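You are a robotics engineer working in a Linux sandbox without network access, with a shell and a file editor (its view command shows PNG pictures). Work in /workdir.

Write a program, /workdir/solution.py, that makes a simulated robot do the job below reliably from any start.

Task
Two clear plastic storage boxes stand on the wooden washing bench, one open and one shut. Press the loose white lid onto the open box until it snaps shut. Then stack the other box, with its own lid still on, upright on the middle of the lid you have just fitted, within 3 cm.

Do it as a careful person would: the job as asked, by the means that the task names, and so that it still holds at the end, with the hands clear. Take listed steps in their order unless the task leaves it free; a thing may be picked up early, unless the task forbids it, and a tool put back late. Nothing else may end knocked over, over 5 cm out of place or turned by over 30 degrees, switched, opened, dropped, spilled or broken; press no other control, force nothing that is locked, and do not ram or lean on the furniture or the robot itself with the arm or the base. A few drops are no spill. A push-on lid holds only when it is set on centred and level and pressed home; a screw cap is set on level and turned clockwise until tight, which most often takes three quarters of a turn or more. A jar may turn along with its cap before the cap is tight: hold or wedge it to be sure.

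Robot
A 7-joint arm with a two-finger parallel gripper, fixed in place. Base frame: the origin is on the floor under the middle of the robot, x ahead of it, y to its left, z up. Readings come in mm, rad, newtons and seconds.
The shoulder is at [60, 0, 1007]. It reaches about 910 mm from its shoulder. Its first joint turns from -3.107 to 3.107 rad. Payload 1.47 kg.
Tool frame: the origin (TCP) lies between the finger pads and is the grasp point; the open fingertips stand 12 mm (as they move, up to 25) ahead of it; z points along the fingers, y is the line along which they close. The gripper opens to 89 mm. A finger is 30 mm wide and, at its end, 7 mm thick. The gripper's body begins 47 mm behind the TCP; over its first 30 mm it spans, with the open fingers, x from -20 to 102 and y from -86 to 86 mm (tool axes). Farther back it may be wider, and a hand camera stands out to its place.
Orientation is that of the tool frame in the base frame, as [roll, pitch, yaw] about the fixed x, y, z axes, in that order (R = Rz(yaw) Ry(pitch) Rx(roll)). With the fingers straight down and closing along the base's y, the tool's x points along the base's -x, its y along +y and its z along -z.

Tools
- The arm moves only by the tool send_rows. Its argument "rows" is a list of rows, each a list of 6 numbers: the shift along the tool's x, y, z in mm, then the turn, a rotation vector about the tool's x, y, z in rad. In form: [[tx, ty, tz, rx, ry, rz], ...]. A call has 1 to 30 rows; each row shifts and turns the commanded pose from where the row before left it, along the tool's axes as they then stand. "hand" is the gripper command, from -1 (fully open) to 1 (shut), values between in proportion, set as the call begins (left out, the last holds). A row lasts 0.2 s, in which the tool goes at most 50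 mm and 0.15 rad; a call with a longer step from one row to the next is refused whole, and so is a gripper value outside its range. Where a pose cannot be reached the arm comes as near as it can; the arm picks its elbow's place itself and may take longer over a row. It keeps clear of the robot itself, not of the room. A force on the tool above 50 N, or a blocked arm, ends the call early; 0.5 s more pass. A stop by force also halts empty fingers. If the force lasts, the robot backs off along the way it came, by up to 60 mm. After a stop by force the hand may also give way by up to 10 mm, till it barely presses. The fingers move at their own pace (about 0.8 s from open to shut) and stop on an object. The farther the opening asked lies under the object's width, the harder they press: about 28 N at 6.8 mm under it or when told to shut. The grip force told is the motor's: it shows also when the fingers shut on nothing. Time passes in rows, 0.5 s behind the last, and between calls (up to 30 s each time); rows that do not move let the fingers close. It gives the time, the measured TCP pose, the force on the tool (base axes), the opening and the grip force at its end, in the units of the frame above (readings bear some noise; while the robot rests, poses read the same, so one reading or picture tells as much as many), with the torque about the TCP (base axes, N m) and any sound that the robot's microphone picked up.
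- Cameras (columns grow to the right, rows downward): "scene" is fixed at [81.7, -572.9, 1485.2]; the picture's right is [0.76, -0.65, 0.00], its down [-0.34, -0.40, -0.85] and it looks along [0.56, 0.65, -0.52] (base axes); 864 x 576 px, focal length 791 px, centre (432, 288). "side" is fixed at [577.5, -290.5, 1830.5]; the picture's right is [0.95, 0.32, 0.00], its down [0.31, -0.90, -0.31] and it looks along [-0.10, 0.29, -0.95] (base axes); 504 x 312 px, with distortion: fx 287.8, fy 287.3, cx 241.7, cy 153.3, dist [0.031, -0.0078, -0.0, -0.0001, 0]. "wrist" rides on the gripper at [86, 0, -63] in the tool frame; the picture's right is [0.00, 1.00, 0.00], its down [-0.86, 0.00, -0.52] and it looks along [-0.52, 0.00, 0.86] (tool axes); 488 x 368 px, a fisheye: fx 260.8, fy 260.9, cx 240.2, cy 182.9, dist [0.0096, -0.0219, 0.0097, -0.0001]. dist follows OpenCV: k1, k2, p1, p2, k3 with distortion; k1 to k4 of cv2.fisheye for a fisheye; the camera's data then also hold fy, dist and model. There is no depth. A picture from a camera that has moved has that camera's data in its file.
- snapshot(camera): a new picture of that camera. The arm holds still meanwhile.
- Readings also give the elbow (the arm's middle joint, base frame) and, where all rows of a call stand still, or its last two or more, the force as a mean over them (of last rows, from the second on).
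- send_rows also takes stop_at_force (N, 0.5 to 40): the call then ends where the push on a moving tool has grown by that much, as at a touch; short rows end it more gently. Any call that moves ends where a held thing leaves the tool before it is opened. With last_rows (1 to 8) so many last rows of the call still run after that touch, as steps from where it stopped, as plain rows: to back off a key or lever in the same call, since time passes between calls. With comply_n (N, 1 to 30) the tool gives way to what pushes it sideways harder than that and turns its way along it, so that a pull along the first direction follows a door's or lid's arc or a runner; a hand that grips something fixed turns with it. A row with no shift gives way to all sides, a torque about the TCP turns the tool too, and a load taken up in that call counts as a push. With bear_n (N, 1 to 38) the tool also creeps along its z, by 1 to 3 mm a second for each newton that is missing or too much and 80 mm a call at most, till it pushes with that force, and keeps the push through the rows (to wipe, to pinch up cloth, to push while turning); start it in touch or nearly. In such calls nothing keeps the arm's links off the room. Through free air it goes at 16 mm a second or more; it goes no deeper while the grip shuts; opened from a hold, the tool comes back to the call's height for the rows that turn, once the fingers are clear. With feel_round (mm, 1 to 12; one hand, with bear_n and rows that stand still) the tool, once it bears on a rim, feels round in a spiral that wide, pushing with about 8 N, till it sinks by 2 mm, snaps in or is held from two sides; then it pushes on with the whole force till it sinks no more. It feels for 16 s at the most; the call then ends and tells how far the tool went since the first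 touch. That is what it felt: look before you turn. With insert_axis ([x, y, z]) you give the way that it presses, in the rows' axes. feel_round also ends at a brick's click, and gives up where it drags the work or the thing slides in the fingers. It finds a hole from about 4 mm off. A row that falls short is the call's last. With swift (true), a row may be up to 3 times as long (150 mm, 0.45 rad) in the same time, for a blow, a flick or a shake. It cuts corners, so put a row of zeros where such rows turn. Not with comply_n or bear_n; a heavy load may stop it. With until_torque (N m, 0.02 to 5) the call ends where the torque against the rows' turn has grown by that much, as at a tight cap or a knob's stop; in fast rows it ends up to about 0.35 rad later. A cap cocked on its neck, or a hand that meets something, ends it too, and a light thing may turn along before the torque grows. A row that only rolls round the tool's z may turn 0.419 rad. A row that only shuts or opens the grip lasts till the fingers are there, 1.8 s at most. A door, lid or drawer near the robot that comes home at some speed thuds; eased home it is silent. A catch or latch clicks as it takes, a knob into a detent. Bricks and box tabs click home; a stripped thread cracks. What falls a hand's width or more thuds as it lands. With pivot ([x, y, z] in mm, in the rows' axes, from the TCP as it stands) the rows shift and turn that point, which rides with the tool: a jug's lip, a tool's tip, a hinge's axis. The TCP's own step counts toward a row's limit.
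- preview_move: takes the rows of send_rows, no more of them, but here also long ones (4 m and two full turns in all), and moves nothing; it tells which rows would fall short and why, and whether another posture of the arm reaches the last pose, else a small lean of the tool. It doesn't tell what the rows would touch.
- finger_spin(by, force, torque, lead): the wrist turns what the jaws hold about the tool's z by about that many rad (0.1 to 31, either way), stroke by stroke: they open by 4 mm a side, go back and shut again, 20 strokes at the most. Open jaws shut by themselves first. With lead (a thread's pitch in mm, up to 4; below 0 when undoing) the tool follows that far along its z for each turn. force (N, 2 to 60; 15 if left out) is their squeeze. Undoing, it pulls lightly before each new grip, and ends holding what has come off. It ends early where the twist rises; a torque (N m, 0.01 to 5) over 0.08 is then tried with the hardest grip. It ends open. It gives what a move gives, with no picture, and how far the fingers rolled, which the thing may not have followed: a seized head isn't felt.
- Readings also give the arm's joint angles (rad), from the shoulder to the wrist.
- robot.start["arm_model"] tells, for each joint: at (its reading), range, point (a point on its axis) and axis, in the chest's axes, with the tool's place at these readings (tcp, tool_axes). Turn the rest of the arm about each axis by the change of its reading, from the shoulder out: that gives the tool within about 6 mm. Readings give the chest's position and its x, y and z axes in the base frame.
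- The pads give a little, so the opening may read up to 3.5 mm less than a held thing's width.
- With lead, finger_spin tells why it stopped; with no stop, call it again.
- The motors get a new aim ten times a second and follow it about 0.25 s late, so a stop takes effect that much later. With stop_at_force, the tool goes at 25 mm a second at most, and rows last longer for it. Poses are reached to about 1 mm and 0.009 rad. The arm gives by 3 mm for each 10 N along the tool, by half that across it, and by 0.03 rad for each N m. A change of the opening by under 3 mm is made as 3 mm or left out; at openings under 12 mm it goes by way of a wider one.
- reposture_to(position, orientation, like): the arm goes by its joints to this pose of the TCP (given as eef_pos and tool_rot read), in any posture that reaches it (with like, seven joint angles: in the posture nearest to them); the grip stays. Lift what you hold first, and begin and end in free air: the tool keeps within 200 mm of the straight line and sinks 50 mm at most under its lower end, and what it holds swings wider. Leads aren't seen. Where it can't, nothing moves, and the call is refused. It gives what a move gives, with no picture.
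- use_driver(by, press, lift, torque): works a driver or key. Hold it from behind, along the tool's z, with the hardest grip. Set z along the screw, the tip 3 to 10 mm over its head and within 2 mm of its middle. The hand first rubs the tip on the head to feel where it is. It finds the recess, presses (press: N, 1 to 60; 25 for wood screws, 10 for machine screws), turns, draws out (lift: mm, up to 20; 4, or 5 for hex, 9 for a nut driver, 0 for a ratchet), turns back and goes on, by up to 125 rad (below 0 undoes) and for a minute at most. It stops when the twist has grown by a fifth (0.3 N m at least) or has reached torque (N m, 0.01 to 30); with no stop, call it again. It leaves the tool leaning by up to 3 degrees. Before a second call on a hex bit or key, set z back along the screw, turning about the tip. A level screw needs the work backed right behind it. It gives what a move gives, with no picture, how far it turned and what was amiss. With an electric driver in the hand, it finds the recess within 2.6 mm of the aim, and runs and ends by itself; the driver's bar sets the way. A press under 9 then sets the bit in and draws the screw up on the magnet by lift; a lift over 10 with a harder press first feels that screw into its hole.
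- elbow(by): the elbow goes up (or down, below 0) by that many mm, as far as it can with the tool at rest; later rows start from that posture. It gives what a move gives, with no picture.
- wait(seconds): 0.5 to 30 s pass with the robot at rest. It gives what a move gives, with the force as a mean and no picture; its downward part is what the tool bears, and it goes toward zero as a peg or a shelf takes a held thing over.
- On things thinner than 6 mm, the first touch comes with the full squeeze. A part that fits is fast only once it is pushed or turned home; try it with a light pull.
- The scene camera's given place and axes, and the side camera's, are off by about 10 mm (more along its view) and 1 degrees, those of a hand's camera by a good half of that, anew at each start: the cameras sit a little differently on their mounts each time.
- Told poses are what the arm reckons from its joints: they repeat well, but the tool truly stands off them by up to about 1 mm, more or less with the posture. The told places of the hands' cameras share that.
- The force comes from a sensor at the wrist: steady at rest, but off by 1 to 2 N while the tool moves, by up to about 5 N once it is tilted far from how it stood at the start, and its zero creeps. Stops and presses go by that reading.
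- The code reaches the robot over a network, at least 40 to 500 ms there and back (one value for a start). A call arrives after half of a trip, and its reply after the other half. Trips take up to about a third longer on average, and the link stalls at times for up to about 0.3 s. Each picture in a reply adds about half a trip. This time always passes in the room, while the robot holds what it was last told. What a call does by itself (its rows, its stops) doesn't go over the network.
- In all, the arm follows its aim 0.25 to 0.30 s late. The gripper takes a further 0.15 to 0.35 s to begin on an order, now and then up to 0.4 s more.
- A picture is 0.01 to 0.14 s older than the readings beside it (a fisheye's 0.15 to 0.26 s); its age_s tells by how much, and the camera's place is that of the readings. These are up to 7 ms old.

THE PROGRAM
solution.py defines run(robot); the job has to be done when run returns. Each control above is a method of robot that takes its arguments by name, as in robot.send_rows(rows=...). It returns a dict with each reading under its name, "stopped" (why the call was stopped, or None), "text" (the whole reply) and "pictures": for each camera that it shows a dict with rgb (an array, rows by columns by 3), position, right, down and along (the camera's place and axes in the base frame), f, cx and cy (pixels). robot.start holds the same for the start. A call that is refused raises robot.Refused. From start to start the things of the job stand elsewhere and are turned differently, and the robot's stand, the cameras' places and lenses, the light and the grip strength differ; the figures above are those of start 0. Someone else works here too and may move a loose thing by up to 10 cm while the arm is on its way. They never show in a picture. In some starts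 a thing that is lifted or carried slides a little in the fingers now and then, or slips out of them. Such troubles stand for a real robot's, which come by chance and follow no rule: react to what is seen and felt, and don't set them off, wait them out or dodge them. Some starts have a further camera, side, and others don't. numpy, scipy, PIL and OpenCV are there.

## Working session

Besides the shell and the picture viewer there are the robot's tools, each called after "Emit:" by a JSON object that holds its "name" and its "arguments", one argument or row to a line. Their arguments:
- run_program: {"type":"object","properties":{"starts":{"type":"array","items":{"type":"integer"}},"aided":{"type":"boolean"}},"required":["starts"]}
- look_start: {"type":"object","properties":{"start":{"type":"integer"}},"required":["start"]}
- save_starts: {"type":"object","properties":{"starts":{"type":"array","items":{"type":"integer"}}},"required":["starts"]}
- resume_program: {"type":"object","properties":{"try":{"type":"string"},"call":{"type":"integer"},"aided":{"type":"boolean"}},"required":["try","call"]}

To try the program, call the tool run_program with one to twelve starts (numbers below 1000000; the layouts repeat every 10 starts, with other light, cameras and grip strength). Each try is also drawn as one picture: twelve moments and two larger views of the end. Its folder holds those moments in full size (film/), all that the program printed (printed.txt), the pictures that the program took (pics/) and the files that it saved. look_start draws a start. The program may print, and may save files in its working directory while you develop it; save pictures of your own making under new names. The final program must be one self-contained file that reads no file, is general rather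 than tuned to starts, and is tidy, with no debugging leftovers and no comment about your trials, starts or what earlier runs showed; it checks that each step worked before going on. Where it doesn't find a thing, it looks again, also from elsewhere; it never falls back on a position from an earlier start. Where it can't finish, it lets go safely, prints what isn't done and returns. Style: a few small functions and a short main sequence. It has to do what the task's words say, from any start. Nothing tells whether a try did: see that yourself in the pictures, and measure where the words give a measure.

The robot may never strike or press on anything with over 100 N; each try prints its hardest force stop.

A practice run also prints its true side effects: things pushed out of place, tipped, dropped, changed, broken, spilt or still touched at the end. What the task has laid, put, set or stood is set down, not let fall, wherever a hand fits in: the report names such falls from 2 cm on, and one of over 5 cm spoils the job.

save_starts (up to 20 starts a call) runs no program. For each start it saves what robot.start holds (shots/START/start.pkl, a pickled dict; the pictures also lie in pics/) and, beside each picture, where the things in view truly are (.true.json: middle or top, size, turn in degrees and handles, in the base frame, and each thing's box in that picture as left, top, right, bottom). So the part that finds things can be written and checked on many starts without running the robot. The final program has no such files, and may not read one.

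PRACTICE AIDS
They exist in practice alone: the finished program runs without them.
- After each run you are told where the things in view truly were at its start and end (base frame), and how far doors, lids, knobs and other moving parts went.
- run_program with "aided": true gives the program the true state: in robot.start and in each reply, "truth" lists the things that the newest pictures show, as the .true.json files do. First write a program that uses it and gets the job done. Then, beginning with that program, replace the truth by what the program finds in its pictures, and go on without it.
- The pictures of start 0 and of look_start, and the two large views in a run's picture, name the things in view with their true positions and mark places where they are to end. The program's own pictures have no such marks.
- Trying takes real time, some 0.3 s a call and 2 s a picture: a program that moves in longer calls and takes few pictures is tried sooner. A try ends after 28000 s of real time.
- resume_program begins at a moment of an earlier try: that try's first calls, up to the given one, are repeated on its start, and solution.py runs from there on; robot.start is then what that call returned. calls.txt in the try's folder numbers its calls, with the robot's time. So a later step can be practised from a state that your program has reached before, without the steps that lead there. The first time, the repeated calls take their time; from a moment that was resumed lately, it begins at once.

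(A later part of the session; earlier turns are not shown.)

Emit:
{"name": "run_program", "arguments": {
  "starts": [110,111,112,113,114,115,116,117,118,119,127,123]
}}

```text
start 110: the program ran to its end; ended at 132 s after 59 calls; force stops 0; side effects: none; picture: runs/023_start110/film.png
truly, at the start (base frame, mm): food box middle [588.0, 264.0, 880.0], turned -111.0 degrees; food box middle [649.0, -270.0, 880.0], turned -90.0 degrees; lid middle [610.0, -30.0, 863.0], turned -90.0 degrees
truly, at the end (base frame, mm): food box middle [596.0, 262.0, 880.0], turned -111.0 degrees; food box middle [595.0, 261.0, 948.0], turned -102.0 degrees; lid middle [596.0, 262.0, 909.0], turned -112.0 degrees; lid middle [595.0, 261.0, 977.0], turned -102.0 degrees
truly, parts that move: torch crank turns from 0 (shut) to 360 (open) degrees: 0 at the start, 0 to 0 on the way, 0 at the end; torch switch slides from 0 (shut) to 8 (open) mm: 0 at the start, 0 to 0 on the way, 0 at the end; soap flaker crank turns from 0 (shut) to 360 (open) degrees: 0 at the start, 0 to 0 on the way, 0 at the end; grater drum turns from 0 (shut) to 360 (open) degrees: 0 at the start, 0 to 0 on the way, 0 at the end; peg jaw turns from 0 (shut) to 20 (open) degrees: -0 at the start, -0 to -0 on the way, -0 at the end; peg jaw turns from 0 (shut) to 20 (open) degrees: -0 at the start, -0 to -0 on the way, -0 at the end; peg jaw turns from 0 (shut) to 20 (open) degrees: -0 at the start, -0 to -0 on the way, -0 at the end; peg jaw turns from 0 (shut) to 20 (open) degrees: -0 at the start, -0 to -0 on the way, -0 at the end
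The lid has snapped shut and the other box stands on its middle.

start 111: the program ran to its end; ended at 197 s after 89 calls; force stops 0; side effects: none; picture: runs/023_start111/film.png
truly, at the start (base frame, mm): food box middle [627.0, 160.0, 880.0], turned -137.0 degrees; food box middle [560.0, -302.0, 880.0], turned -90.0 degrees; lid middle [560.0, -30.0, 863.0], turned -90.0 degrees
truly, at the end (base frame, mm): food box middle [629.0, 159.0, 880.0], turned -139.0 degrees; lid middle [629.0, 159.0, 909.0], turned -139.0 degrees; lid middle [629.0, 160.0, 977.0], turned 50.0 degrees
truly, parts that move: torch crank turns from 0 (shut) to 360 (open) degrees: 0 at the start, 0 to 0 on the way, 0 at the end; torch switch slides from 0 (shut) to 8 (open) mm: 0 at the start, 0 to 0 on the way, 0 at the end; soap flaker crank turns from 0 (shut) to 360 (open) degrees: 0 at the start, 0 to 0 on the way, 0 at the end; peg jaw turns from 0 (shut) to 20 (open) degrees: -0 at the start, -0 to -0 on the way, -0 at the end; peg jaw turns from 0 (shut) to 20 (open) degrees: -0 at the start, -0 to -0 on the way, -0 at the end; peg jaw turns from 0 (shut) to 20 (open) degrees: -0 at the start, -0 to -0 on the way, -0 at the end; peg jaw turns from 0 (shut) to 20 (open) degrees: -0 at the start, -0 to -0 on the way, -0 at the end; peg jaw turns from 0 (shut) to 20 (open) degrees: -0 at the start, -0 to -0 on the way, -0 at the end
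close_box: the load slipped out of the fingers
close_box: the lid is not seated
close_box: the fingers missed the rim
The lid has snapped shut and the other box stands on its middle.

start 112: the program ran to its end; ended at 136 s after 62 calls; force stops 0; side effects: none; picture: runs/023_start112/film.png
truly, at the start (base frame, mm): food box middle [617.0, 264.0, 880.0], turned 169.0 degrees; food box middle [664.0, -270.0, 880.0], turned -90.0 degrees; lid middle [610.0, -30.0, 863.0], turned -90.0 degrees
truly, at the end (base frame, mm): food box middle [618.0, 271.0, 880.0], turned 168.0 degrees; lid middle [618.0, 271.0, 909.0], turned -12.0 degrees; lid middle [618.0, 272.0, 977.0], turned -2.0 degrees
truly, parts that move: torch crank turns from 0 (shut) to 360 (open) degrees: 0 at the start, 0 to 0 on the way, 0 at the end; torch switch slides from 0 (shut) to 8 (open) mm: 0 at the start, 0 to 0 on the way, 0 at the end; soap flaker crank turns from 0 (shut) to 360 (open) degrees: 0 at the start, 0 to 0 on the way, 0 at the end; grater drum turns from 0 (shut) to 360 (open) degrees: 0 at the start, 0 to 0 on the way, 0 at the end; peg jaw turns from 0 (shut) to 20 (open) degrees: -0 at the start, -0 to -0 on the way, -0 at the end; peg jaw turns from 0 (shut) to 20 (open) degrees: -0 at the start, -0 to -0 on the way, -0 at the end; peg jaw turns from 0 (shut) to 20 (open) degrees: -0 at the start, -0 to -0 on the way, -0 at the end; peg jaw turns from 0 (shut) to 20 (open) degrees: -0 at the start, -0 to -0 on the way, -0 at the end
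The lid has snapped shut and the other box stands on its middle.

start 113: the program ran to its end; ended at 155 s after 63 calls; force stops 0; side effects: none; picture: runs/023_start113/film.png
truly, at the start (base frame, mm): food box middle [591.0, 379.0, 880.0], turned 33.0 degrees; food box middle [611.0, -220.0, 880.0], turned -90.0 degrees; lid middle [560.0, 20.0, 863.0], turned -90.0 degrees; lid middle [611.0, -220.0, 909.0], turned -90.0 degrees
truly, at the end (base frame, mm): food box middle [587.0, 385.0, 880.0], turned 33.0 degrees; food box middle [588.0, 387.0, 948.0], turned 42.0 degrees; lid middle [587.0, 385.0, 909.0], turned -148.0 degrees; lid middle [588.0, 387.0, 977.0], turned 42.0 degrees; scrubbing brush middle [770.0, 470.0, 869.0], turned -70.0 degrees
truly, parts that move: torch crank turns from 0 (shut) to 360 (open) degrees: 0 at the start, 0 to 0 on the way, 0 at the end; torch switch slides from 0 (shut) to 8 (open) mm: 0 at the start, 0 to 0 on the way, 0 at the end; soap flaker crank turns from 0 (shut) to 360 (open) degrees: 0 at the start, 0 to 0 on the way, 0 at the end; flake drawer slides from 0 (shut) to 80 (open) mm: 0 at the start, 0 to 0 on the way, 0 at the end; grater drum turns from 0 (shut) to 360 (open) degrees: 0 at the start, 0 to 0 on the way, 0 at the end; peg jaw turns from 0 (shut) to 20 (open) degrees: -0 at the start, -0 to -0 on the way, -0 at the end; peg jaw turns from 0 (shut) to 20 (open) degrees: -0 at the start, -0 to -0 on the way, -0 at the end; peg jaw turns from 0 (shut) to 20 (open) degrees: -0 at the start, -0 to -0 on the way, -0 at the end
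The lid has snapped shut and the other box stands on its middle.

start 114: the program ran to its end; ended at 242 s after 96 calls; force stops 0; side effects: none; picture: runs/023_start114/film.png
truly, at the start (base frame, mm): food box middle [548.0, 319.0, 880.0], turned -64.0 degrees; food box middle [506.0, -270.0, 880.0], turned -90.0 degrees; lid middle [610.0, -30.0, 863.0], turned -90.0 degrees; lid middle [506.0, -270.0, 909.0], turned -90.0 degrees; torch crank middle [706.0, -305.0, 915.0], turned to 0.0 degrees (shut 0.0, open 360.0)
truly, at the end (base frame, mm): food box middle [550.0, 318.0, 880.0], turned -67.0 degrees; food box middle [552.0, 317.0, 948.0], turned -58.0 degrees; lid middle [550.0, 318.0, 909.0], turned -67.0 degrees; lid middle [552.0, 317.0, 977.0], turned -58.0 degrees
truly, parts that move: torch crank turns from 0 (shut) to 360 (open) degrees: 0 at the start, 0 to 0 on the way, 0 at the end; torch switch slides from 0 (shut) to 8 (open) mm: 0 at the start, 0 to 0 on the way, 0 at the end; peg jaw turns from 0 (shut) to 20 (open) degrees: -0 at the start, -0 to -0 on the way, -0 at the end
close_box: the load slipped out of the fingers
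close_box: the load slipped out of the fingers
close_box: the load slipped out of the fingers
The lid has snapped shut and the other box stands on its middle.

start 115: the program ran to its end; ended at 160 s after 61 calls; force stops 0; side effects: none; picture: runs/023_start115/film.png
truly, at the start (base frame, mm): food box middle [563.0, 312.0, 880.0], turned -166.0 degrees; food box middle [560.0, -320.0, 880.0], turned -90.0 degrees; lid middle [560.0, -30.0, 863.0], turned -90.0 degrees
truly, at the end (base frame, mm): food box middle [562.0, 318.0, 880.0], turned -166.0 degrees; food box middle [564.0, 318.0, 948.0], turned 23.0 degrees; lid middle [562.0, 318.0, 909.0], turned 14.0 degrees; lid middle [564.0, 318.0, 977.0], turned 23.0 degrees
truly, parts that move: torch crank turns from 0 (shut) to 360 (open) degrees: 0 at the start, 0 to 0 on the way, 0 at the end; torch switch slides from 0 (shut) to 8 (open) mm: 0 at the start, 0 to 0 on the way, 0 at the end; soap flaker crank turns from 0 (shut) to 360 (open) degrees: 0 at the start, 0 to 0 on the way, 0 at the end; peg jaw turns from 0 (shut) to 20 (open) degrees: -0 at the start, -0 to -0 on the way, -0 at the end; peg jaw turns from 0 (shut) to 20 (open) degrees: -0 at the start, -0 to -0 on the way, -0 at the end; peg jaw turns from 0 (shut) to 20 (open) degrees: -0 at the start, -0 to -0 on the way, -0 at the end; peg jaw turns from 0 (shut) to 20 (open) degrees: -0 at the start, -0 to -0 on the way, -0 at the end; peg jaw turns from 0 (shut) to 20 (open) degrees: -0 at the start, -0 to -0 on the way, -0 at the end
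The lid has snapped shut and the other box stands on its middle.

start 116: the program ran to its end; ended at 138 s after 61 calls; force stops 0; side effects: none; picture: runs/023_start116/film.png
truly, at the start (base frame, mm): food box middle [609.0, 324.0, 880.0], turned 149.0 degrees; food box middle [580.0, -270.0, 880.0], turned -90.0 degrees; lid middle [610.0, -30.0, 863.0], turned -90.0 degrees
truly, at the end (base frame, mm): food box middle [612.0, 331.0, 880.0], turned 150.0 degrees; food box middle [612.0, 331.0, 948.0], turned -19.0 degrees; lid middle [612.0, 331.0, 909.0], turned -30.0 degrees; lid middle [612.0, 331.0, 977.0], turned -19.0 degrees
truly, parts that move: torch crank turns from 0 (shut) to 360 (open) degrees: 0 at the start, 0 to 0 on the way, 0 at the end; torch switch slides from 0 (shut) to 8 (open) mm: 0 at the start, 0 to 0 on the way, 0 at the end; soap flaker crank turns from 0 (shut) to 360 (open) degrees: 0 at the start, 0 to 0 on the way, 0 at the end; peg jaw turns from 0 (shut) to 20 (open) degrees: -0 at the start, -0 to -0 on the way, -0 at the end; peg jaw turns from 0 (shut) to 20 (open) degrees: -0 at the start, -0 to -0 on the way, -0 at the end; peg jaw turns from 0 (shut) to 20 (open) degrees: -0 at the start, -0 to -0 on the way, -0 at the end; peg jaw turns from 0 (shut) to 20 (open) degrees: -0 at the start, -0 to -0 on the way, -0 at the end; peg jaw turns from 0 (shut) to 20 (open) degrees: -0 at the start, -0 to -0 on the way, -0 at the end
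The lid has snapped shut and the other box stands on its middle.

start 117: the program ran to its end; ended at 213 s after 82 calls; force stops 0; side effects: none; picture: runs/023_start117/film.png
truly, at the start (base frame, mm): food box middle [822.0, 156.0, 880.0], turned -101.0 degrees; food box middle [650.0, -270.0, 880.0], turned -90.0 degrees; lid middle [610.0, -30.0, 863.0], turned -90.0 degrees
truly, at the end (base frame, mm): food box middle [820.0, 154.0, 880.0], turned -101.0 degrees; food box middle [818.0, 152.0, 948.0], turned -92.0 degrees; lid middle [820.0, 154.0, 909.0], turned -101.0 degrees; lid middle [818.0, 152.0, 977.0], turned -92.0 degrees
truly, parts that move: torch crank turns from 0 (shut) to 360 (open) degrees: 0 at the start, 0 to 0 on the way, 0 at the end; torch switch slides from 0 (shut) to 8 (open) mm: 0 at the start, 0 to 0 on the way, 0 at the end; soap flaker crank turns from 0 (shut) to 360 (open) degrees: 0 at the start, 0 to 0 on the way, 0 at the end; peg jaw turns from 0 (shut) to 20 (open) degrees: -0 at the start, -0 to -0 on the way, -0 at the end; peg jaw turns from 0 (shut) to 20 (open) degrees: -0 at the start, -0 to -0 on the way, -0 at the end; peg jaw turns from 0 (shut) to 20 (open) degrees: -0 at the start, -0 to -0 on the way, -0 at the end; stain spray trigger turns from 0 (shut) to 18 (open) degrees: -0 at the start, -0 to -0 on the way, -0 at the end; peg jaw turns from 0 (shut) to 20 (open) degrees: -0 at the start, -0 to -0 on the way, -0 at the end
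The lid has snapped shut and the other box stands on its middle.

start 118: the program ran to its end; ended at 142 s after 60 calls; force stops 0; side effects: none; picture: runs/023_start118/film.png
truly, at the start (base frame, mm): food box middle [590.0, 115.0, 880.0], turned -48.0 degrees; food box middle [583.0, -320.0, 880.0], turned -90.0 degrees; lid middle [610.0, -80.0, 863.0], turned -90.0 degrees; lid middle [583.0, -320.0, 909.0], turned -90.0 degrees
truly, at the end (base frame, mm): food box middle [594.0, 119.0, 880.0], turned -48.0 degrees; food box middle [595.0, 118.0, 948.0], turned -39.0 degrees; lid middle [594.0, 119.0, 909.0], turned -48.0 degrees; lid middle [595.0, 118.0, 977.0], turned -39.0 degrees
truly, parts that move: torch crank turns from 0 (shut) to 360 (open) degrees: 0 at the start, 0 to 0 on the way, 0 at the end; torch switch slides from 0 (shut) to 8 (open) mm: 0 at the start, 0 to 0 on the way, 0 at the end; soap flaker crank turns from 0 (shut) to 360 (open) degrees: 0 at the start, 0 to 0 on the way, 0 at the end; peg jaw turns from 0 (shut) to 20 (open) degrees: -0 at the start, -0 to -0 on the way, -0 at the end; peg jaw turns from 0 (shut) to 20 (open) degrees: -0 at the start, -0 to -0 on the way, -0 at the end; peg jaw turns from 0 (shut) to 20 (open) degrees: -0 at the start, -0 to -0 on the way, -0 at the end
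The lid has snapped shut and the other box stands on its middle.

start 119: the program ran to its end; ended at 147 s after 63 calls; force stops 0; side effects: none; picture: runs/023_start119/film.png
truly, at the start (base frame, mm): food box middle [556.0, 290.0, 880.0], turned 8.0 degrees; food box middle [527.0, -220.0, 880.0], turned -90.0 degrees; lid middle [610.0, 20.0, 863.0], turned -90.0 degrees
truly, at the end (base frame, mm): food box middle [557.0, 297.0, 880.0], turned 8.0 degrees; food box middle [560.0, 297.0, 948.0], turned 18.0 degrees; lid middle [557.0, 297.0, 909.0], turned 8.0 degrees; lid middle [560.0, 297.0, 977.0], turned 18.0 degrees
truly, parts that move: torch crank turns from 0 (shut) to 360 (open) degrees: 0 at the start, 0 to 0 on the way, 0 at the end; torch switch slides from 0 (shut) to 8 (open) mm: 0 at the start, 0 to 0 on the way, 0 at the end; peg jaw turns from 0 (shut) to 20 (open) degrees: -0 at the start, -0 to -0 on the way, -0 at the end; peg jaw turns from 0 (shut) to 20 (open) degrees: -0 at the start, -0 to -0 on the way, -0 at the end; peg jaw turns from 0 (shut) to 20 (open) degrees: -0 at the start, -0 to -0 on the way, -0 at the end; peg jaw turns from 0 (shut) to 20 (open) degrees: -0 at the start, -0 to -0 on the way, -0 at the end
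The lid has snapped shut and the other box stands on its middle.

start 127: the program ran to its end; ended at 211 s after 82 calls; force stops 0; side effects: none; picture: runs/023_start127/film.png
truly, at the start (base frame, mm): food box middle [822.0, 156.0, 880.0], turned -101.0 degrees; food box middle [650.0, -270.0, 880.0], turned -90.0 degrees; lid middle [610.0, -30.0, 863.0], turned -90.0 degrees; lid middle [650.0, -270.0, 909.0], turned -90.0 degrees
truly, at the end (base frame, mm): food box middle [821.0, 154.0, 880.0], turned -101.0 degrees; food box middle [820.0, 153.0, 948.0], turned -91.0 degrees; lid middle [821.0, 154.0, 909.0], turned -101.0 degrees; lid middle [820.0, 153.0, 977.0], turned -91.0 degrees
truly, parts that move: torch crank turns from 0 (shut) to 360 (open) degrees: 0 at the start, 0 to 0 on the way, 0 at the end; torch switch slides from 0 (shut) to 8 (open) mm: 0 at the start, 0 to 0 on the way, 0 at the end; soap flaker crank turns from 0 (shut) to 360 (open) degrees: 0 at the start, 0 to 0 on the way, 0 at the end; peg jaw turns from 0 (shut) to 20 (open) degrees: -0 at the start, -0 to -0 on the way, -0 at the end; peg jaw turns from 0 (shut) to 20 (open) degrees: -0 at the start, -0 to -0 on the way, -0 at the end; peg jaw turns from 0 (shut) to 20 (open) degrees: -0 at the start, -0 to -0 on the way, -0 at the end; peg jaw turns from 0 (shut) to 20 (open) degrees: -0 at the start, -0 to -0 on the way, -0 at the end; peg jaw turns from 0 (shut) to 20 (open) degrees: -0 at the start, -0 to -0 on the way, -0 at the end
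The lid has snapped shut and the other box stands on its middle.

start 123: the program ran to its end; ended at 156 s after 65 calls; force stops 0; side effects: none; picture: runs/023_start123/film.png
truly, at the start (base frame, mm): food box middle [591.0, 379.0, 880.0], turned 33.0 degrees; food box middle [611.0, -220.0, 880.0], turned -90.0 degrees; lid middle [560.0, 20.0, 863.0], turned -90.0 degrees
truly, at the end (base frame, mm): food box middle [589.0, 386.0, 880.0], turned 32.0 degrees; food box middle [591.0, 388.0, 948.0], turned 42.0 degrees; lid middle [589.0, 386.0, 909.0], turned -148.0 degrees; lid middle [591.0, 388.0, 977.0], turned 42.0 degrees
truly, parts that move: torch crank turns from 0 (shut) to 360 (open) degrees: 0 at the start, 0 to 0 on the way, 0 at the end; torch switch slides from 0 (shut) to 8 (open) mm: 0 at the start, 0 to 0 on the way, 0 at the end; soap flaker crank turns from 0 (shut) to 360 (open) degrees: 0 at the start, 0 to 0 on the way, 0 at the end; grater drum turns from 0 (shut) to 360 (open) degrees: 0 at the start, 0 to 0 on the way, 0 at the end; peg jaw turns from 0 (shut) to 20 (open) degrees: -0 at the start, -0 to -0 on the way, -0 at the end; peg jaw turns from 0 (shut) to 20 (open) degrees: -0 at the start, -0 to -0 on the way, -0 at the end; stain spray trigger turns from 0 (shut) to 18 (open) degrees: -0 at the start, -0 to -0 on the way, -0 at the end; peg jaw turns from 0 (shut) to 20 (open) degrees: -0 at the start, -0 to -0 on the way, -0 at the end
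The lid has snapped shut and the other box stands on its middle.
```

```bash
cd /workdir && for k in CAL PRESS SET GRIP; do echo "== $k"; grep -h "^$k" runs/023_*/log.txt | sed 's/  */ /g' | cut -c1-90 | tr '\n' '|'; echo; done; echo == peek; grep -h " peek " runs/023_*/log.txt | sed 's/.*peek \[[^]]*\] //; s/  */ /g' | tr '\n' '|'; echo; echo == pick; grep -h " pick " runs/023_*/log.txt | awk '{print $NF}' | sort -n | tr '\n' ' '; echo; echo; cat runs/023_start111/log.txt | sed 's/  */ /g' | cut -c1-140
```

```text
== CAL
CAL [ 3.3 3.9 -2.6] [-0.6 0.3 0.8] 0.96|CAL [1.7 8.8 3.5] [-0.1 0.2 0.1] 0.98|CAL [-1.2 3.1 -3.4] [-0.3 0.1 1. ] 0.97|CAL [ -1.3 3.1 -12.5] [-0.5 -0.8 0. ] 0.92|CAL [-2.3 2.2 -2.8] [-0.3 0.1 -0.3] 0.85|CAL [ -6.3 -4.7 -11. ] [-0.2 0.6 0.2] 0.98|CAL [-4.7 0.6 -0.6] [-0.2 0. 0.2] 0.98|CAL [ 5.5 -3. -8.6] [0.3 0. 0.5] 0.9|CAL [-2.9 4.8 7.4] [ 1.1 -0.7 -0.1] 1.0|CAL [-0.5 7.2 -0.1] [0.5 0. 0.3] 0.92|CAL [-3.8 -2.7 3.8] [-0.4 0.3 0.4] 0.97|CAL [ 0.9 -5.1 -0.4] [-0.8 0.3 0. ] 0.97|
== PRESS
PRESS -0.7 15 snap|PRESS -1.3 15 24 snap|PRESS -1.2 15 24 31 snap|PRESS -0.6 15 24 snap|PRESS -0.8 15 24 snap|PRESS -0.7 15 24 snap|PRESS -0.7 15 24 snap|PRESS -0.6 15 24 31 snap|PRESS -0.7 15 24 snap|PRESS -0.6 15 24 snap|PRESS -0.5 15 24 31 38 snap|PRESS -0.6 15 24 31 snap|
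== SET
SET 1.9|SET 2.1|SET 0.2|SET 0.6|SET 1.0|SET 1.0|SET 2.4|SET 2.0|SET 0.8|SET 1.6|SET 1.2|SET 2.5|
== GRIP
GRIP -0.9 12.1 25.2 [-0.7, 0.1, 2.5] -1.6|GRIP -0.5 12.1 24.9 [0.7, 0.4, 2.5] -1.5|GRIP -0.0 11.9 28.2 [0.3, 0.1, 1.9] -0.4|GRIP 3.3 11.9 27.7 [-0.5, -0.4, 0.9] 3.2|GRIP 0.8 0.0 22.8 [-0.3, -0.4, 0.3] 1.0|GRIP 0.4 11.9 27.5 [-0.8, -0.1, 3.3] -1.2|GRIP 0.5 12.2 19.9 [-0.1, 0.3, 0.6] 0.2|GRIP 0.7 12.2 20.2 [0.4, 0.6, 2.3] -0.5|GRIP 0.1 12.0 21.5 [0.1, -0.5, 1.0] -0.8|GRIP -1.1 12.0 20.5 [0.4, -0.2, 2.0] -2.0|GRIP 0.0 12.1 27.7 [0.4, -0.4, 1.3] -0.6|GRIP -0.7 12.1 28.2 [0.3, -0.2, 1.7] -1.6|GRIP -0.2 12.1 28.3 [-0.3, -0.6, 1.6] -0.6|GRIP 3.8 12.4 27.9 [0.2, -0.2, 1.6] 3.3|GRIP 0.9 12.1 28.3 [1.1, 0.2, 2.4] -0.1|GRIP -0.6 12.1 28.0 [-0.6, -0.8, 2.1] -1.1|GRIP -0.1 12.1 27.9 [1.3, -0.1, 2.4] -1.2|GRIP -0.9 12.2 27.7 [-0.9, 0.3, 2.4] -1.2|GRIP -1.4 12.2 27.8 [0.9, 0.2, 2.1] -2.4|GRIP -0.2 12.0 27.9 [0.1, -0.1, 1.5] -0.6|GRIP -0.4 12.0 28.1 [0.8, 0.8, 2.4] -1.0|GRIP 1.7 11.9 21.9 [0.1, 0.1, 1.3] 1.2|GRIP -0.9 11.9 21.2 [0.9, -0.1, 2.8] -2.0|GRIP 0.2 12.1 27.9 [0.3, -0.1, 1.4] -0.3|GRIP -0.4 12.1 27.8 [0.3, 0.7, 2.3] -0.9|GRIP 0.1 12.1 20.1 [-0.1, 0.1, 2.5] -0.7|GRIP 0.0 12.1 19.7 [0.4, 0.0, 1.6] -0.8|GRIP -0.7 12.1 27.7 [1.0, -0.7, 2.0] -1.4|GRIP -0.9 12.1 28.0 [0.5, -0.2, 2.3] -2.1|
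== peek
0.88 [0.1 1.2] -0.3|0.93 [-1.6 0.6] 0.07|0.88 [0.2 1. ] -0.25|1.0 [-1.2 0.7] -0.21|0.8 [0.7 0.6] 0.04|0.93 [-0.6 0.3] 0.11|0.88 [0.2 0.2] -0.17|0.87 [-1.2 0. ] 0.26|0.6 [0.3 0.6] 3.18|0.96 [-1.4 5.8] -2.37|0.81 [-0.6 0.9] -0.5|0.92 [0.3 0.2] 0.03|0.82 [0.8 0.1] 0.08|0.96 [0.7 0.8] 0.21|1.0 [0.8 0.6] 0.6|0.92 [0.6 1.6] -0.34|0.97 [-1.1 1.5] -0.23|0.92 [0.3 1.1] 0.12|1.0 [-0.7 0.7] -0.08|0.88 [ 0.5 -0.5] -0.47|0.93 [-1. -0.6] -0.02|0.92 [0. 0.4] 0.16|1.0 [-1.2 0.8] 0.37|1.0 [-0.2 0.7] -0.4|1.0 [-1.4 0.6] -0.17|
== pick
0.83 0.85 0.86 0.86 0.86 0.88 0.9 0.9 0.91 0.93 0.93 0.94 0.94 0.94 0.94 0.94 0.95 0.96 0.96 0.96 0.96 0.97 0.97 0.97 0.97 0.98 0.98 0.99 0.99 

CAL [1.7 8.8 3.5] [-0.1 0.2 0.1] 0.98
36s found lid [559.3 -29.5 863.5 89.4 3.2]
43s found box [625.8 160.5 911.6 42.4 0. ]
49s pick [559. -29.8 863.6 89.5 3.9] 0.98
GRIP -0.0 11.9 28.2 [0.3, 0.1, 1.9] -0.4
SLIP at [558.1 -29.6 934.5 89.5 0.6]
58s *** close_box: the load slipped out of the fingers 
73s found lid [549.8 -26.1 863.6 91.1 3.3]
77s found box [626. 160.5 911. 42.4 0. ]
82s pick [549.6 -27.2 865.6 91.6 5.1] 0.88
GRIP 3.3 11.9 27.7 [-0.5, -0.4, 0.9] 3.2
98s peek [625.4 161.4 910.9 42.1 0. ] 0.88 [0.2 1. ] -0.25
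105s hooked 
112s found lid [627.2 162.2 915.3 40. 9.5]
112s *** close_box: the lid is not seated 
118s found lid [627.1 162.1 915.4 40. 9.7]
122s pick [626.5 162.2 915.7 40.5 9.3] 0.94
GRIP 0.8 0.0 22.8 [-0.3, -0.4, 0.3] 1.0
129s *** close_box: the fingers missed the rim 
136s found lid [628.7 159.5 910. 40.3 1.8]
PRESS -1.3 15 24 snap
152s found lid [629.3 159.9 909.1 40.1 1.4]
157s found shut [ 559.9 -300.3 909. 89.4 0.5]
162s pick [ 559.9 -300.4 909.6 -90.5 1.6] 0.97
GRIP 0.4 11.9 27.5 [-0.8, -0.1, 3.3] -1.2
183s peek [627.8 159.7 909.4 39.9 0. ] 1.0 [-1.2 0.7] -0.21
SET 2.1
195s found shut [628.7 161.4 976.7 49.4 2.7]
```

```bash
cd /workdir && grep " pick " runs/023_*/log.txt | sed 's/runs.023_start//; s/.log.txt//; s/  */ /g'; echo; grep -h "^PRESS" runs/0*/log.txt | awk '{print $(NF-1), $NF}' | sort | uniq -c; echo; grep "found" runs/023_*/log.txt | grep -v box | sed 's/\]//' | awk '{print $NF}' | sort -n | tr '\n' ' '; sed 's/  */ /g' runs/023_start114/log.txt | cut -c1-120
```

```text
110:47s pick [610.7 -30.3 863.3 89.4 3.4] 0.83
110:100s pick [ 649.8 -270.2 909.3 89.9 1. ] 0.86
111:49s pick [559. -29.8 863.6 89.5 3.9] 0.98
111:82s pick [549.6 -27.2 865.6 91.6 5.1] 0.88
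111:122s pick [626.5 162.2 915.7 40.5 9.3] 0.94
111:162s pick [ 559.9 -300.4 909.6 -90.5 1.6] 0.97
112:48s pick [609.8 -30.7 863.6 -90.4 3.8] 0.97
112:105s pick [ 664.1 -269.6 909.2 -90.4 0.3] 0.96
113:58s pick [560.1 20.8 863.8 89.9 2.8] 0.86
113:119s pick [ 611.3 -219.1 908.8 -90.9 0.9] 0.97
114:54s pick [609.6 -29.8 863.8 89.7 4. ] 0.94
114:83s pick [597.4 14.8 863.2 96.2 4.4] 0.93
114:112s pick [552.2 321.5 918.4 100.1 0.3] 0.97
114:146s pick [555.7 321.6 922.5 116.7 5.7] 0.86
114:206s pick [ 506.7 -269.5 909.6 89.8 1.3] 0.94
115:56s pick [560.1 -30.4 863.1 -90.4 3.2] 0.94
115:121s pick [ 560.2 -320.2 909. -90.4 0.4] 0.96
116:45s pick [609.6 -30. 863.4 89.8 3.1] 0.99
116:104s pick [ 580.2 -269.9 908.7 90.2 1.7] 0.96
117:94s pick [611.5 -31.2 863.4 89.4 3.7] 0.96
117:156s pick [ 651.1 -270.8 909.5 89.5 1.1] 0.94
118:48s pick [610.1 -79.7 864.3 89.7 3.8] 0.9
118:108s pick [ 582.8 -319.3 908.7 89.9 1.3] 0.99
119:56s pick [610.9 19.9 864.2 -90.2 3.3] 0.98
119:114s pick [ 527.9 -219.3 909.6 -90.1 1.4] 0.95
123:56s pick [561.4 20.3 864.2 89.3 3.5] 0.85
123:120s pick [ 612.4 -219.9 909.4 -90.8 0.5] 0.93
127:92s pick [611.1 -30.6 863.3 90. 3.8] 0.9
127:155s pick [ 650.9 -270.5 909.1 90. 1.5] 0.91

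      1 15 snap
     17 24 snap
     12 31 snap
     23 38 38
      1 38 snap

0. 0.1 0.2 0.3 0.3 0.4 0.4 0.4 0.4 0.4 0.5 0.5 0.5 0.6 0.6 0.7 0.8 0.8 0.9 1. 1. 1. 1. 1.1 1.1 1.1 1.2 1.2 1.2 1.2 1.2 1.3 1.4 1.4 1.4 1.4 1.4 1.4 1.4 1.4 1.4 1.4 1.5 1.6 1.6 1.6 1.8 1.9 2.3 2.5 2.7 2.9 3.1 3.2 3.2 3.2 3.3 3.3 3.3 3.4 3.4 3.5 3.5 3.7 7.3 9.5 9.7 10.4 CAL [-2.3 2.2 -2.8] [-0.3 0.1 -0.3] 0.85
40s found lid [609.8 -29.2 863.9 89.5 3.1]
48s found box [547.8 319.5 912.8 115.8 0. ]
54s pick [609.6 -29.8 863.8 89.7 4. ] 0.94
GRIP 0.0 12.1 27.7 [0.4, -0.4, 1.3] -0.6
SLIP at [599.4 24.8 924.9 100.3 0. ]
64s *** close_box: the load slipped out of the fingers 
73s found lid [597.7 15.7 863.1 96. 2.5]
77s found box [547.7 319.5 912.6 115.9 0. ]
83s pick [597.4 14.8 863.2 96.2 4.4] 0.93
GRIP -0.7 12.1 28.2 [0.3, -0.2, 1.7] -1.6
SLIP at [548.5 320.5 937.9 108.9 0.6]
96s *** close_box: the load slipped out of the fingers 
105s found lid [551.4 317.5 919.9 102.6 7.3]
112s pick [552.2 321.5 918.4 100.1 0.3] 0.97
GRIP -0.2 12.1 28.3 [-0.3, -0.6, 1.6] -0.6
SLIP at [548.6 320. 936.6 116.1 0.2]
122s *** close_box: the load slipped out of the fingers 
139s found lid [560.3 322.3 915.6 119.8 10.4]
146s pick [555.7 321.6 922.5 116.7 5.7] 0.86
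GRIP 3.8 12.4 27.9 [0.2, -0.2, 1.6] 3.3
159s peek [547.1 319.6 911.1 119. 0. ] 0.6 [0.3 0.6] 3.18
159s peek [543.2 315.8 911.1 113.5 0. ] 0.96 [-1.4 5.8] -2.37
167s hooked 
175s found lid [550.5 318.2 910.6 113.1 1.6]
PRESS -0.8 15 24 snap
193s found lid [551.1 318.9 909.2 112.6 1.3]
198s found shut [ 506.6 -268.8 909.5 89.7 1.6]
206s pick [ 506.7 -269.5 909.6 89.8 1.3] 0.94
GRIP 0.9 12.1 28.3 [1.1, 0.2, 2.4] -0.1
225s peek [550.5 318. 909.4 112.1 0. ] 0.81 [-0.6 0.9] -0.5
SET 1.0
240s found shut [552.6 317.6 976.7 121.7 2.3]
```

```bash
cd /workdir && grep -c "^PRESS.*38 38" runs/0*/log.txt | grep -v ":0"; grep -h " pick " runs/020_*/log.txt | sed 's/  */ /g' | cut -c1-130 | head -8; grep -h "^PRESS" runs/0*/log.txt | grep "38 38" | cut -c1-60 | sort | uniq -c
```

```text
runs/015_start3/log.txt:23
53s pick [609.9 -29.7 863.3 89.5 3.2] 0.96 l(610,-30,863 y-90 t3)
114s pick [ 649. -269.2 908.8 89.4 0.5] 0.84 f(649,-270,880 y-90 t0) l(649,-270,909 y-90 t0)
46s pick [559.8 -31.6 863.3 89.8 3.5] 0.97 l(560,-30,863 y-90 t3)
76s pick [561.3 -25.7 863.4 72.6 3.6] 0.99 f(627,160,880 y-137 t0) l(562,-24,863 y-107 t3)
100s pick [558.2 -24.2 863. 72.5 3.7] 0.9 f(627,160,880 y-137 t0) l(558,-23,863 y-107 t3)
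152s pick [ 559.4 -303.4 909.7 -90.2 0.9] 0.94 f(560,-302,880 y-90 t0) l(560,-302,909 y-90 t0)
50s pick [611. -30.7 863.6 -90.8 3.1] 0.89 l(610,-30,863 y-90 t3)
180s pick [572.2 392.6 863.7 -5.6 3.6] 0.88 f(617,263,880 y169 t0) l(571,393,863 y-5 t3)
      1 PRESS -1.3 15 24 31 38 38 
      2 PRESS -1.4 15 24 31 38 38 
      5 PRESS -1.5 15 24 31 38 38 
      9 PRESS -1.6 15 24 31 38 38 
      5 PRESS -1.7 15 24 31 38 38 
      1 PRESS -1.8 15 24 31 38 38 
```

```bash
cd /workdir && sed 's/  */ /g' runs/015_start3/log.txt | cut -c1-150 | head -24; grep -n "heard\|sounds" runs/015_start3/solution.py; grep -h "^PRESS" runs/01[6-9]*/log.txt runs/02[01]*/log.txt | tr '\n' '|'
```

```text
CAL [-6.3 -0.3 -2.7] [-0.3 -0.2 -0.4] 0.96
37s found lid [561.5 19.6 863.9 90.5 3.5] l(560,20,863 y-90 t3)
48s found box [591.9 379.2 911.3 33.4 0. ] f(591,379,880 y33 t0)
53s pick [561.4 19.7 864.1 90.5 3.3] 0.84 l(560,20,863 y-90 t3)
GRIP 0.5 12.0 27.8
62s *** close_box: the load slipped out of the fingers l(566,58,863 y-90 t3)
76s found lid [567.3 58.5 864.2 90.7 3.3] l(566,58,863 y-90 t3)
80s found box [592.2 379.2 911.3 33.4 0. ] f(591,379,880 y33 t0)
85s pick [567.3 58.1 864.1 90.7 3.6] 0.83 l(566,58,863 y-90 t3)
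GRIP 0.9 12.0 27.3
100s peek [592.2 378.5 910.9 33.3 0. ] 0.92 [-0.4 -0.6] -0.08 f(591,379,880 y33 t0) l(578,398,940 y-146 t1)
107s hooked f(589,384,881 y33 t0) l(590,384,916 y-147 t4)
113s found lid [591.3 385.3 910.6 33.5 0.6] f(590,384,880 y33 t0) l(589,384,911 y-147 t0)
PRESS -0.5 15 24 snap
127s *** close_box: the arm fell short of its goal f(591,385,880 y33 t0) l(591,385,909 y-147 t0)
133s found lid [592.1 385.8 909.3 33.5 0.7] f(591,385,880 y33 t0) l(591,385,909 y-147 t0)
PRESS -1.5 15 24 31 38 38 
155s *** close_box: the arm fell short of its goal f(592,386,880 y33 t0) l(592,386,909 y-147 t0)
160s found lid [593.5 386.3 909.3 33.5 0.9] f(592,386,880 y33 t0) l(592,386,909 y-147 t0)
PRESS -1.6 15 24 31 38 38 
182s *** close_box: the arm fell short of its goal f(593,387,880 y33 t0) l(593,387,909 y-147 t0)
187s found lid [594.4 387.1 909. 33.4 0.8] f(593,387,880 y33 t0) l(593,387,909 y-147 t0)
PRESS -1.6 15 24 31 38 38 
209s *** close_box: the arm fell short of its goal f(594,387,880 y33 t0) l(594,387,909 y-147 t0)
346:        self.robot, self.now, self.sounds = robot, robot.start, ""
364:        self.sounds += str(self.now.get("heard", ""))
625:    arm.sounds = ""
634:            if seated and "snap" not in arm.sounds:
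637:        note(arm.sounds)  # DEV
639:        if "snap" in arm.sounds or not seated:
641:    return "snap" in arm.sounds
PRESS -0.2 15 24 31 snap|PRESS -0.4 15 24 snap|PRESS -0.9 15 24 snap|PRESS -0.6 15 24 snap|PRESS -0.5 15 24 31 snap|PRESS -0.7 15 24 snap|PRESS -0.4 15 24 snap|PRESS -0.5 15 24 31 snap|PRESS -1.2 15 24 snap|PRESS -1.0 15 24 31 snap|PRESS 0.4 15 24 snap|PRESS -0.8 15 24 31 snap|PRESS -0.7 15 24 31 snap|PRESS -0.9 15 24 snap|PRESS -0.7 15 24 31 snap|
```

```bash
cd /workdir && grep -v '# DEV' dev/main.py > solution.py && python3 -m py_compile solution.py && diff dev/final_v1.py solution.py; awk 'length>120' solution.py | wc -l; grep -nE "\bopen\(|truth|pickle|note\(|dump|DEV" solution.py; python3 -m pyflakes solution.py 2>&1 | head; md5sum solution.py
```

```text
495c495
<     if share < 0.85:
---
>     if share < 0.7:
0
python3.13: No module named pyflakes
6d47b930733712c5792cd68c6fb4d69c  solution.py
```

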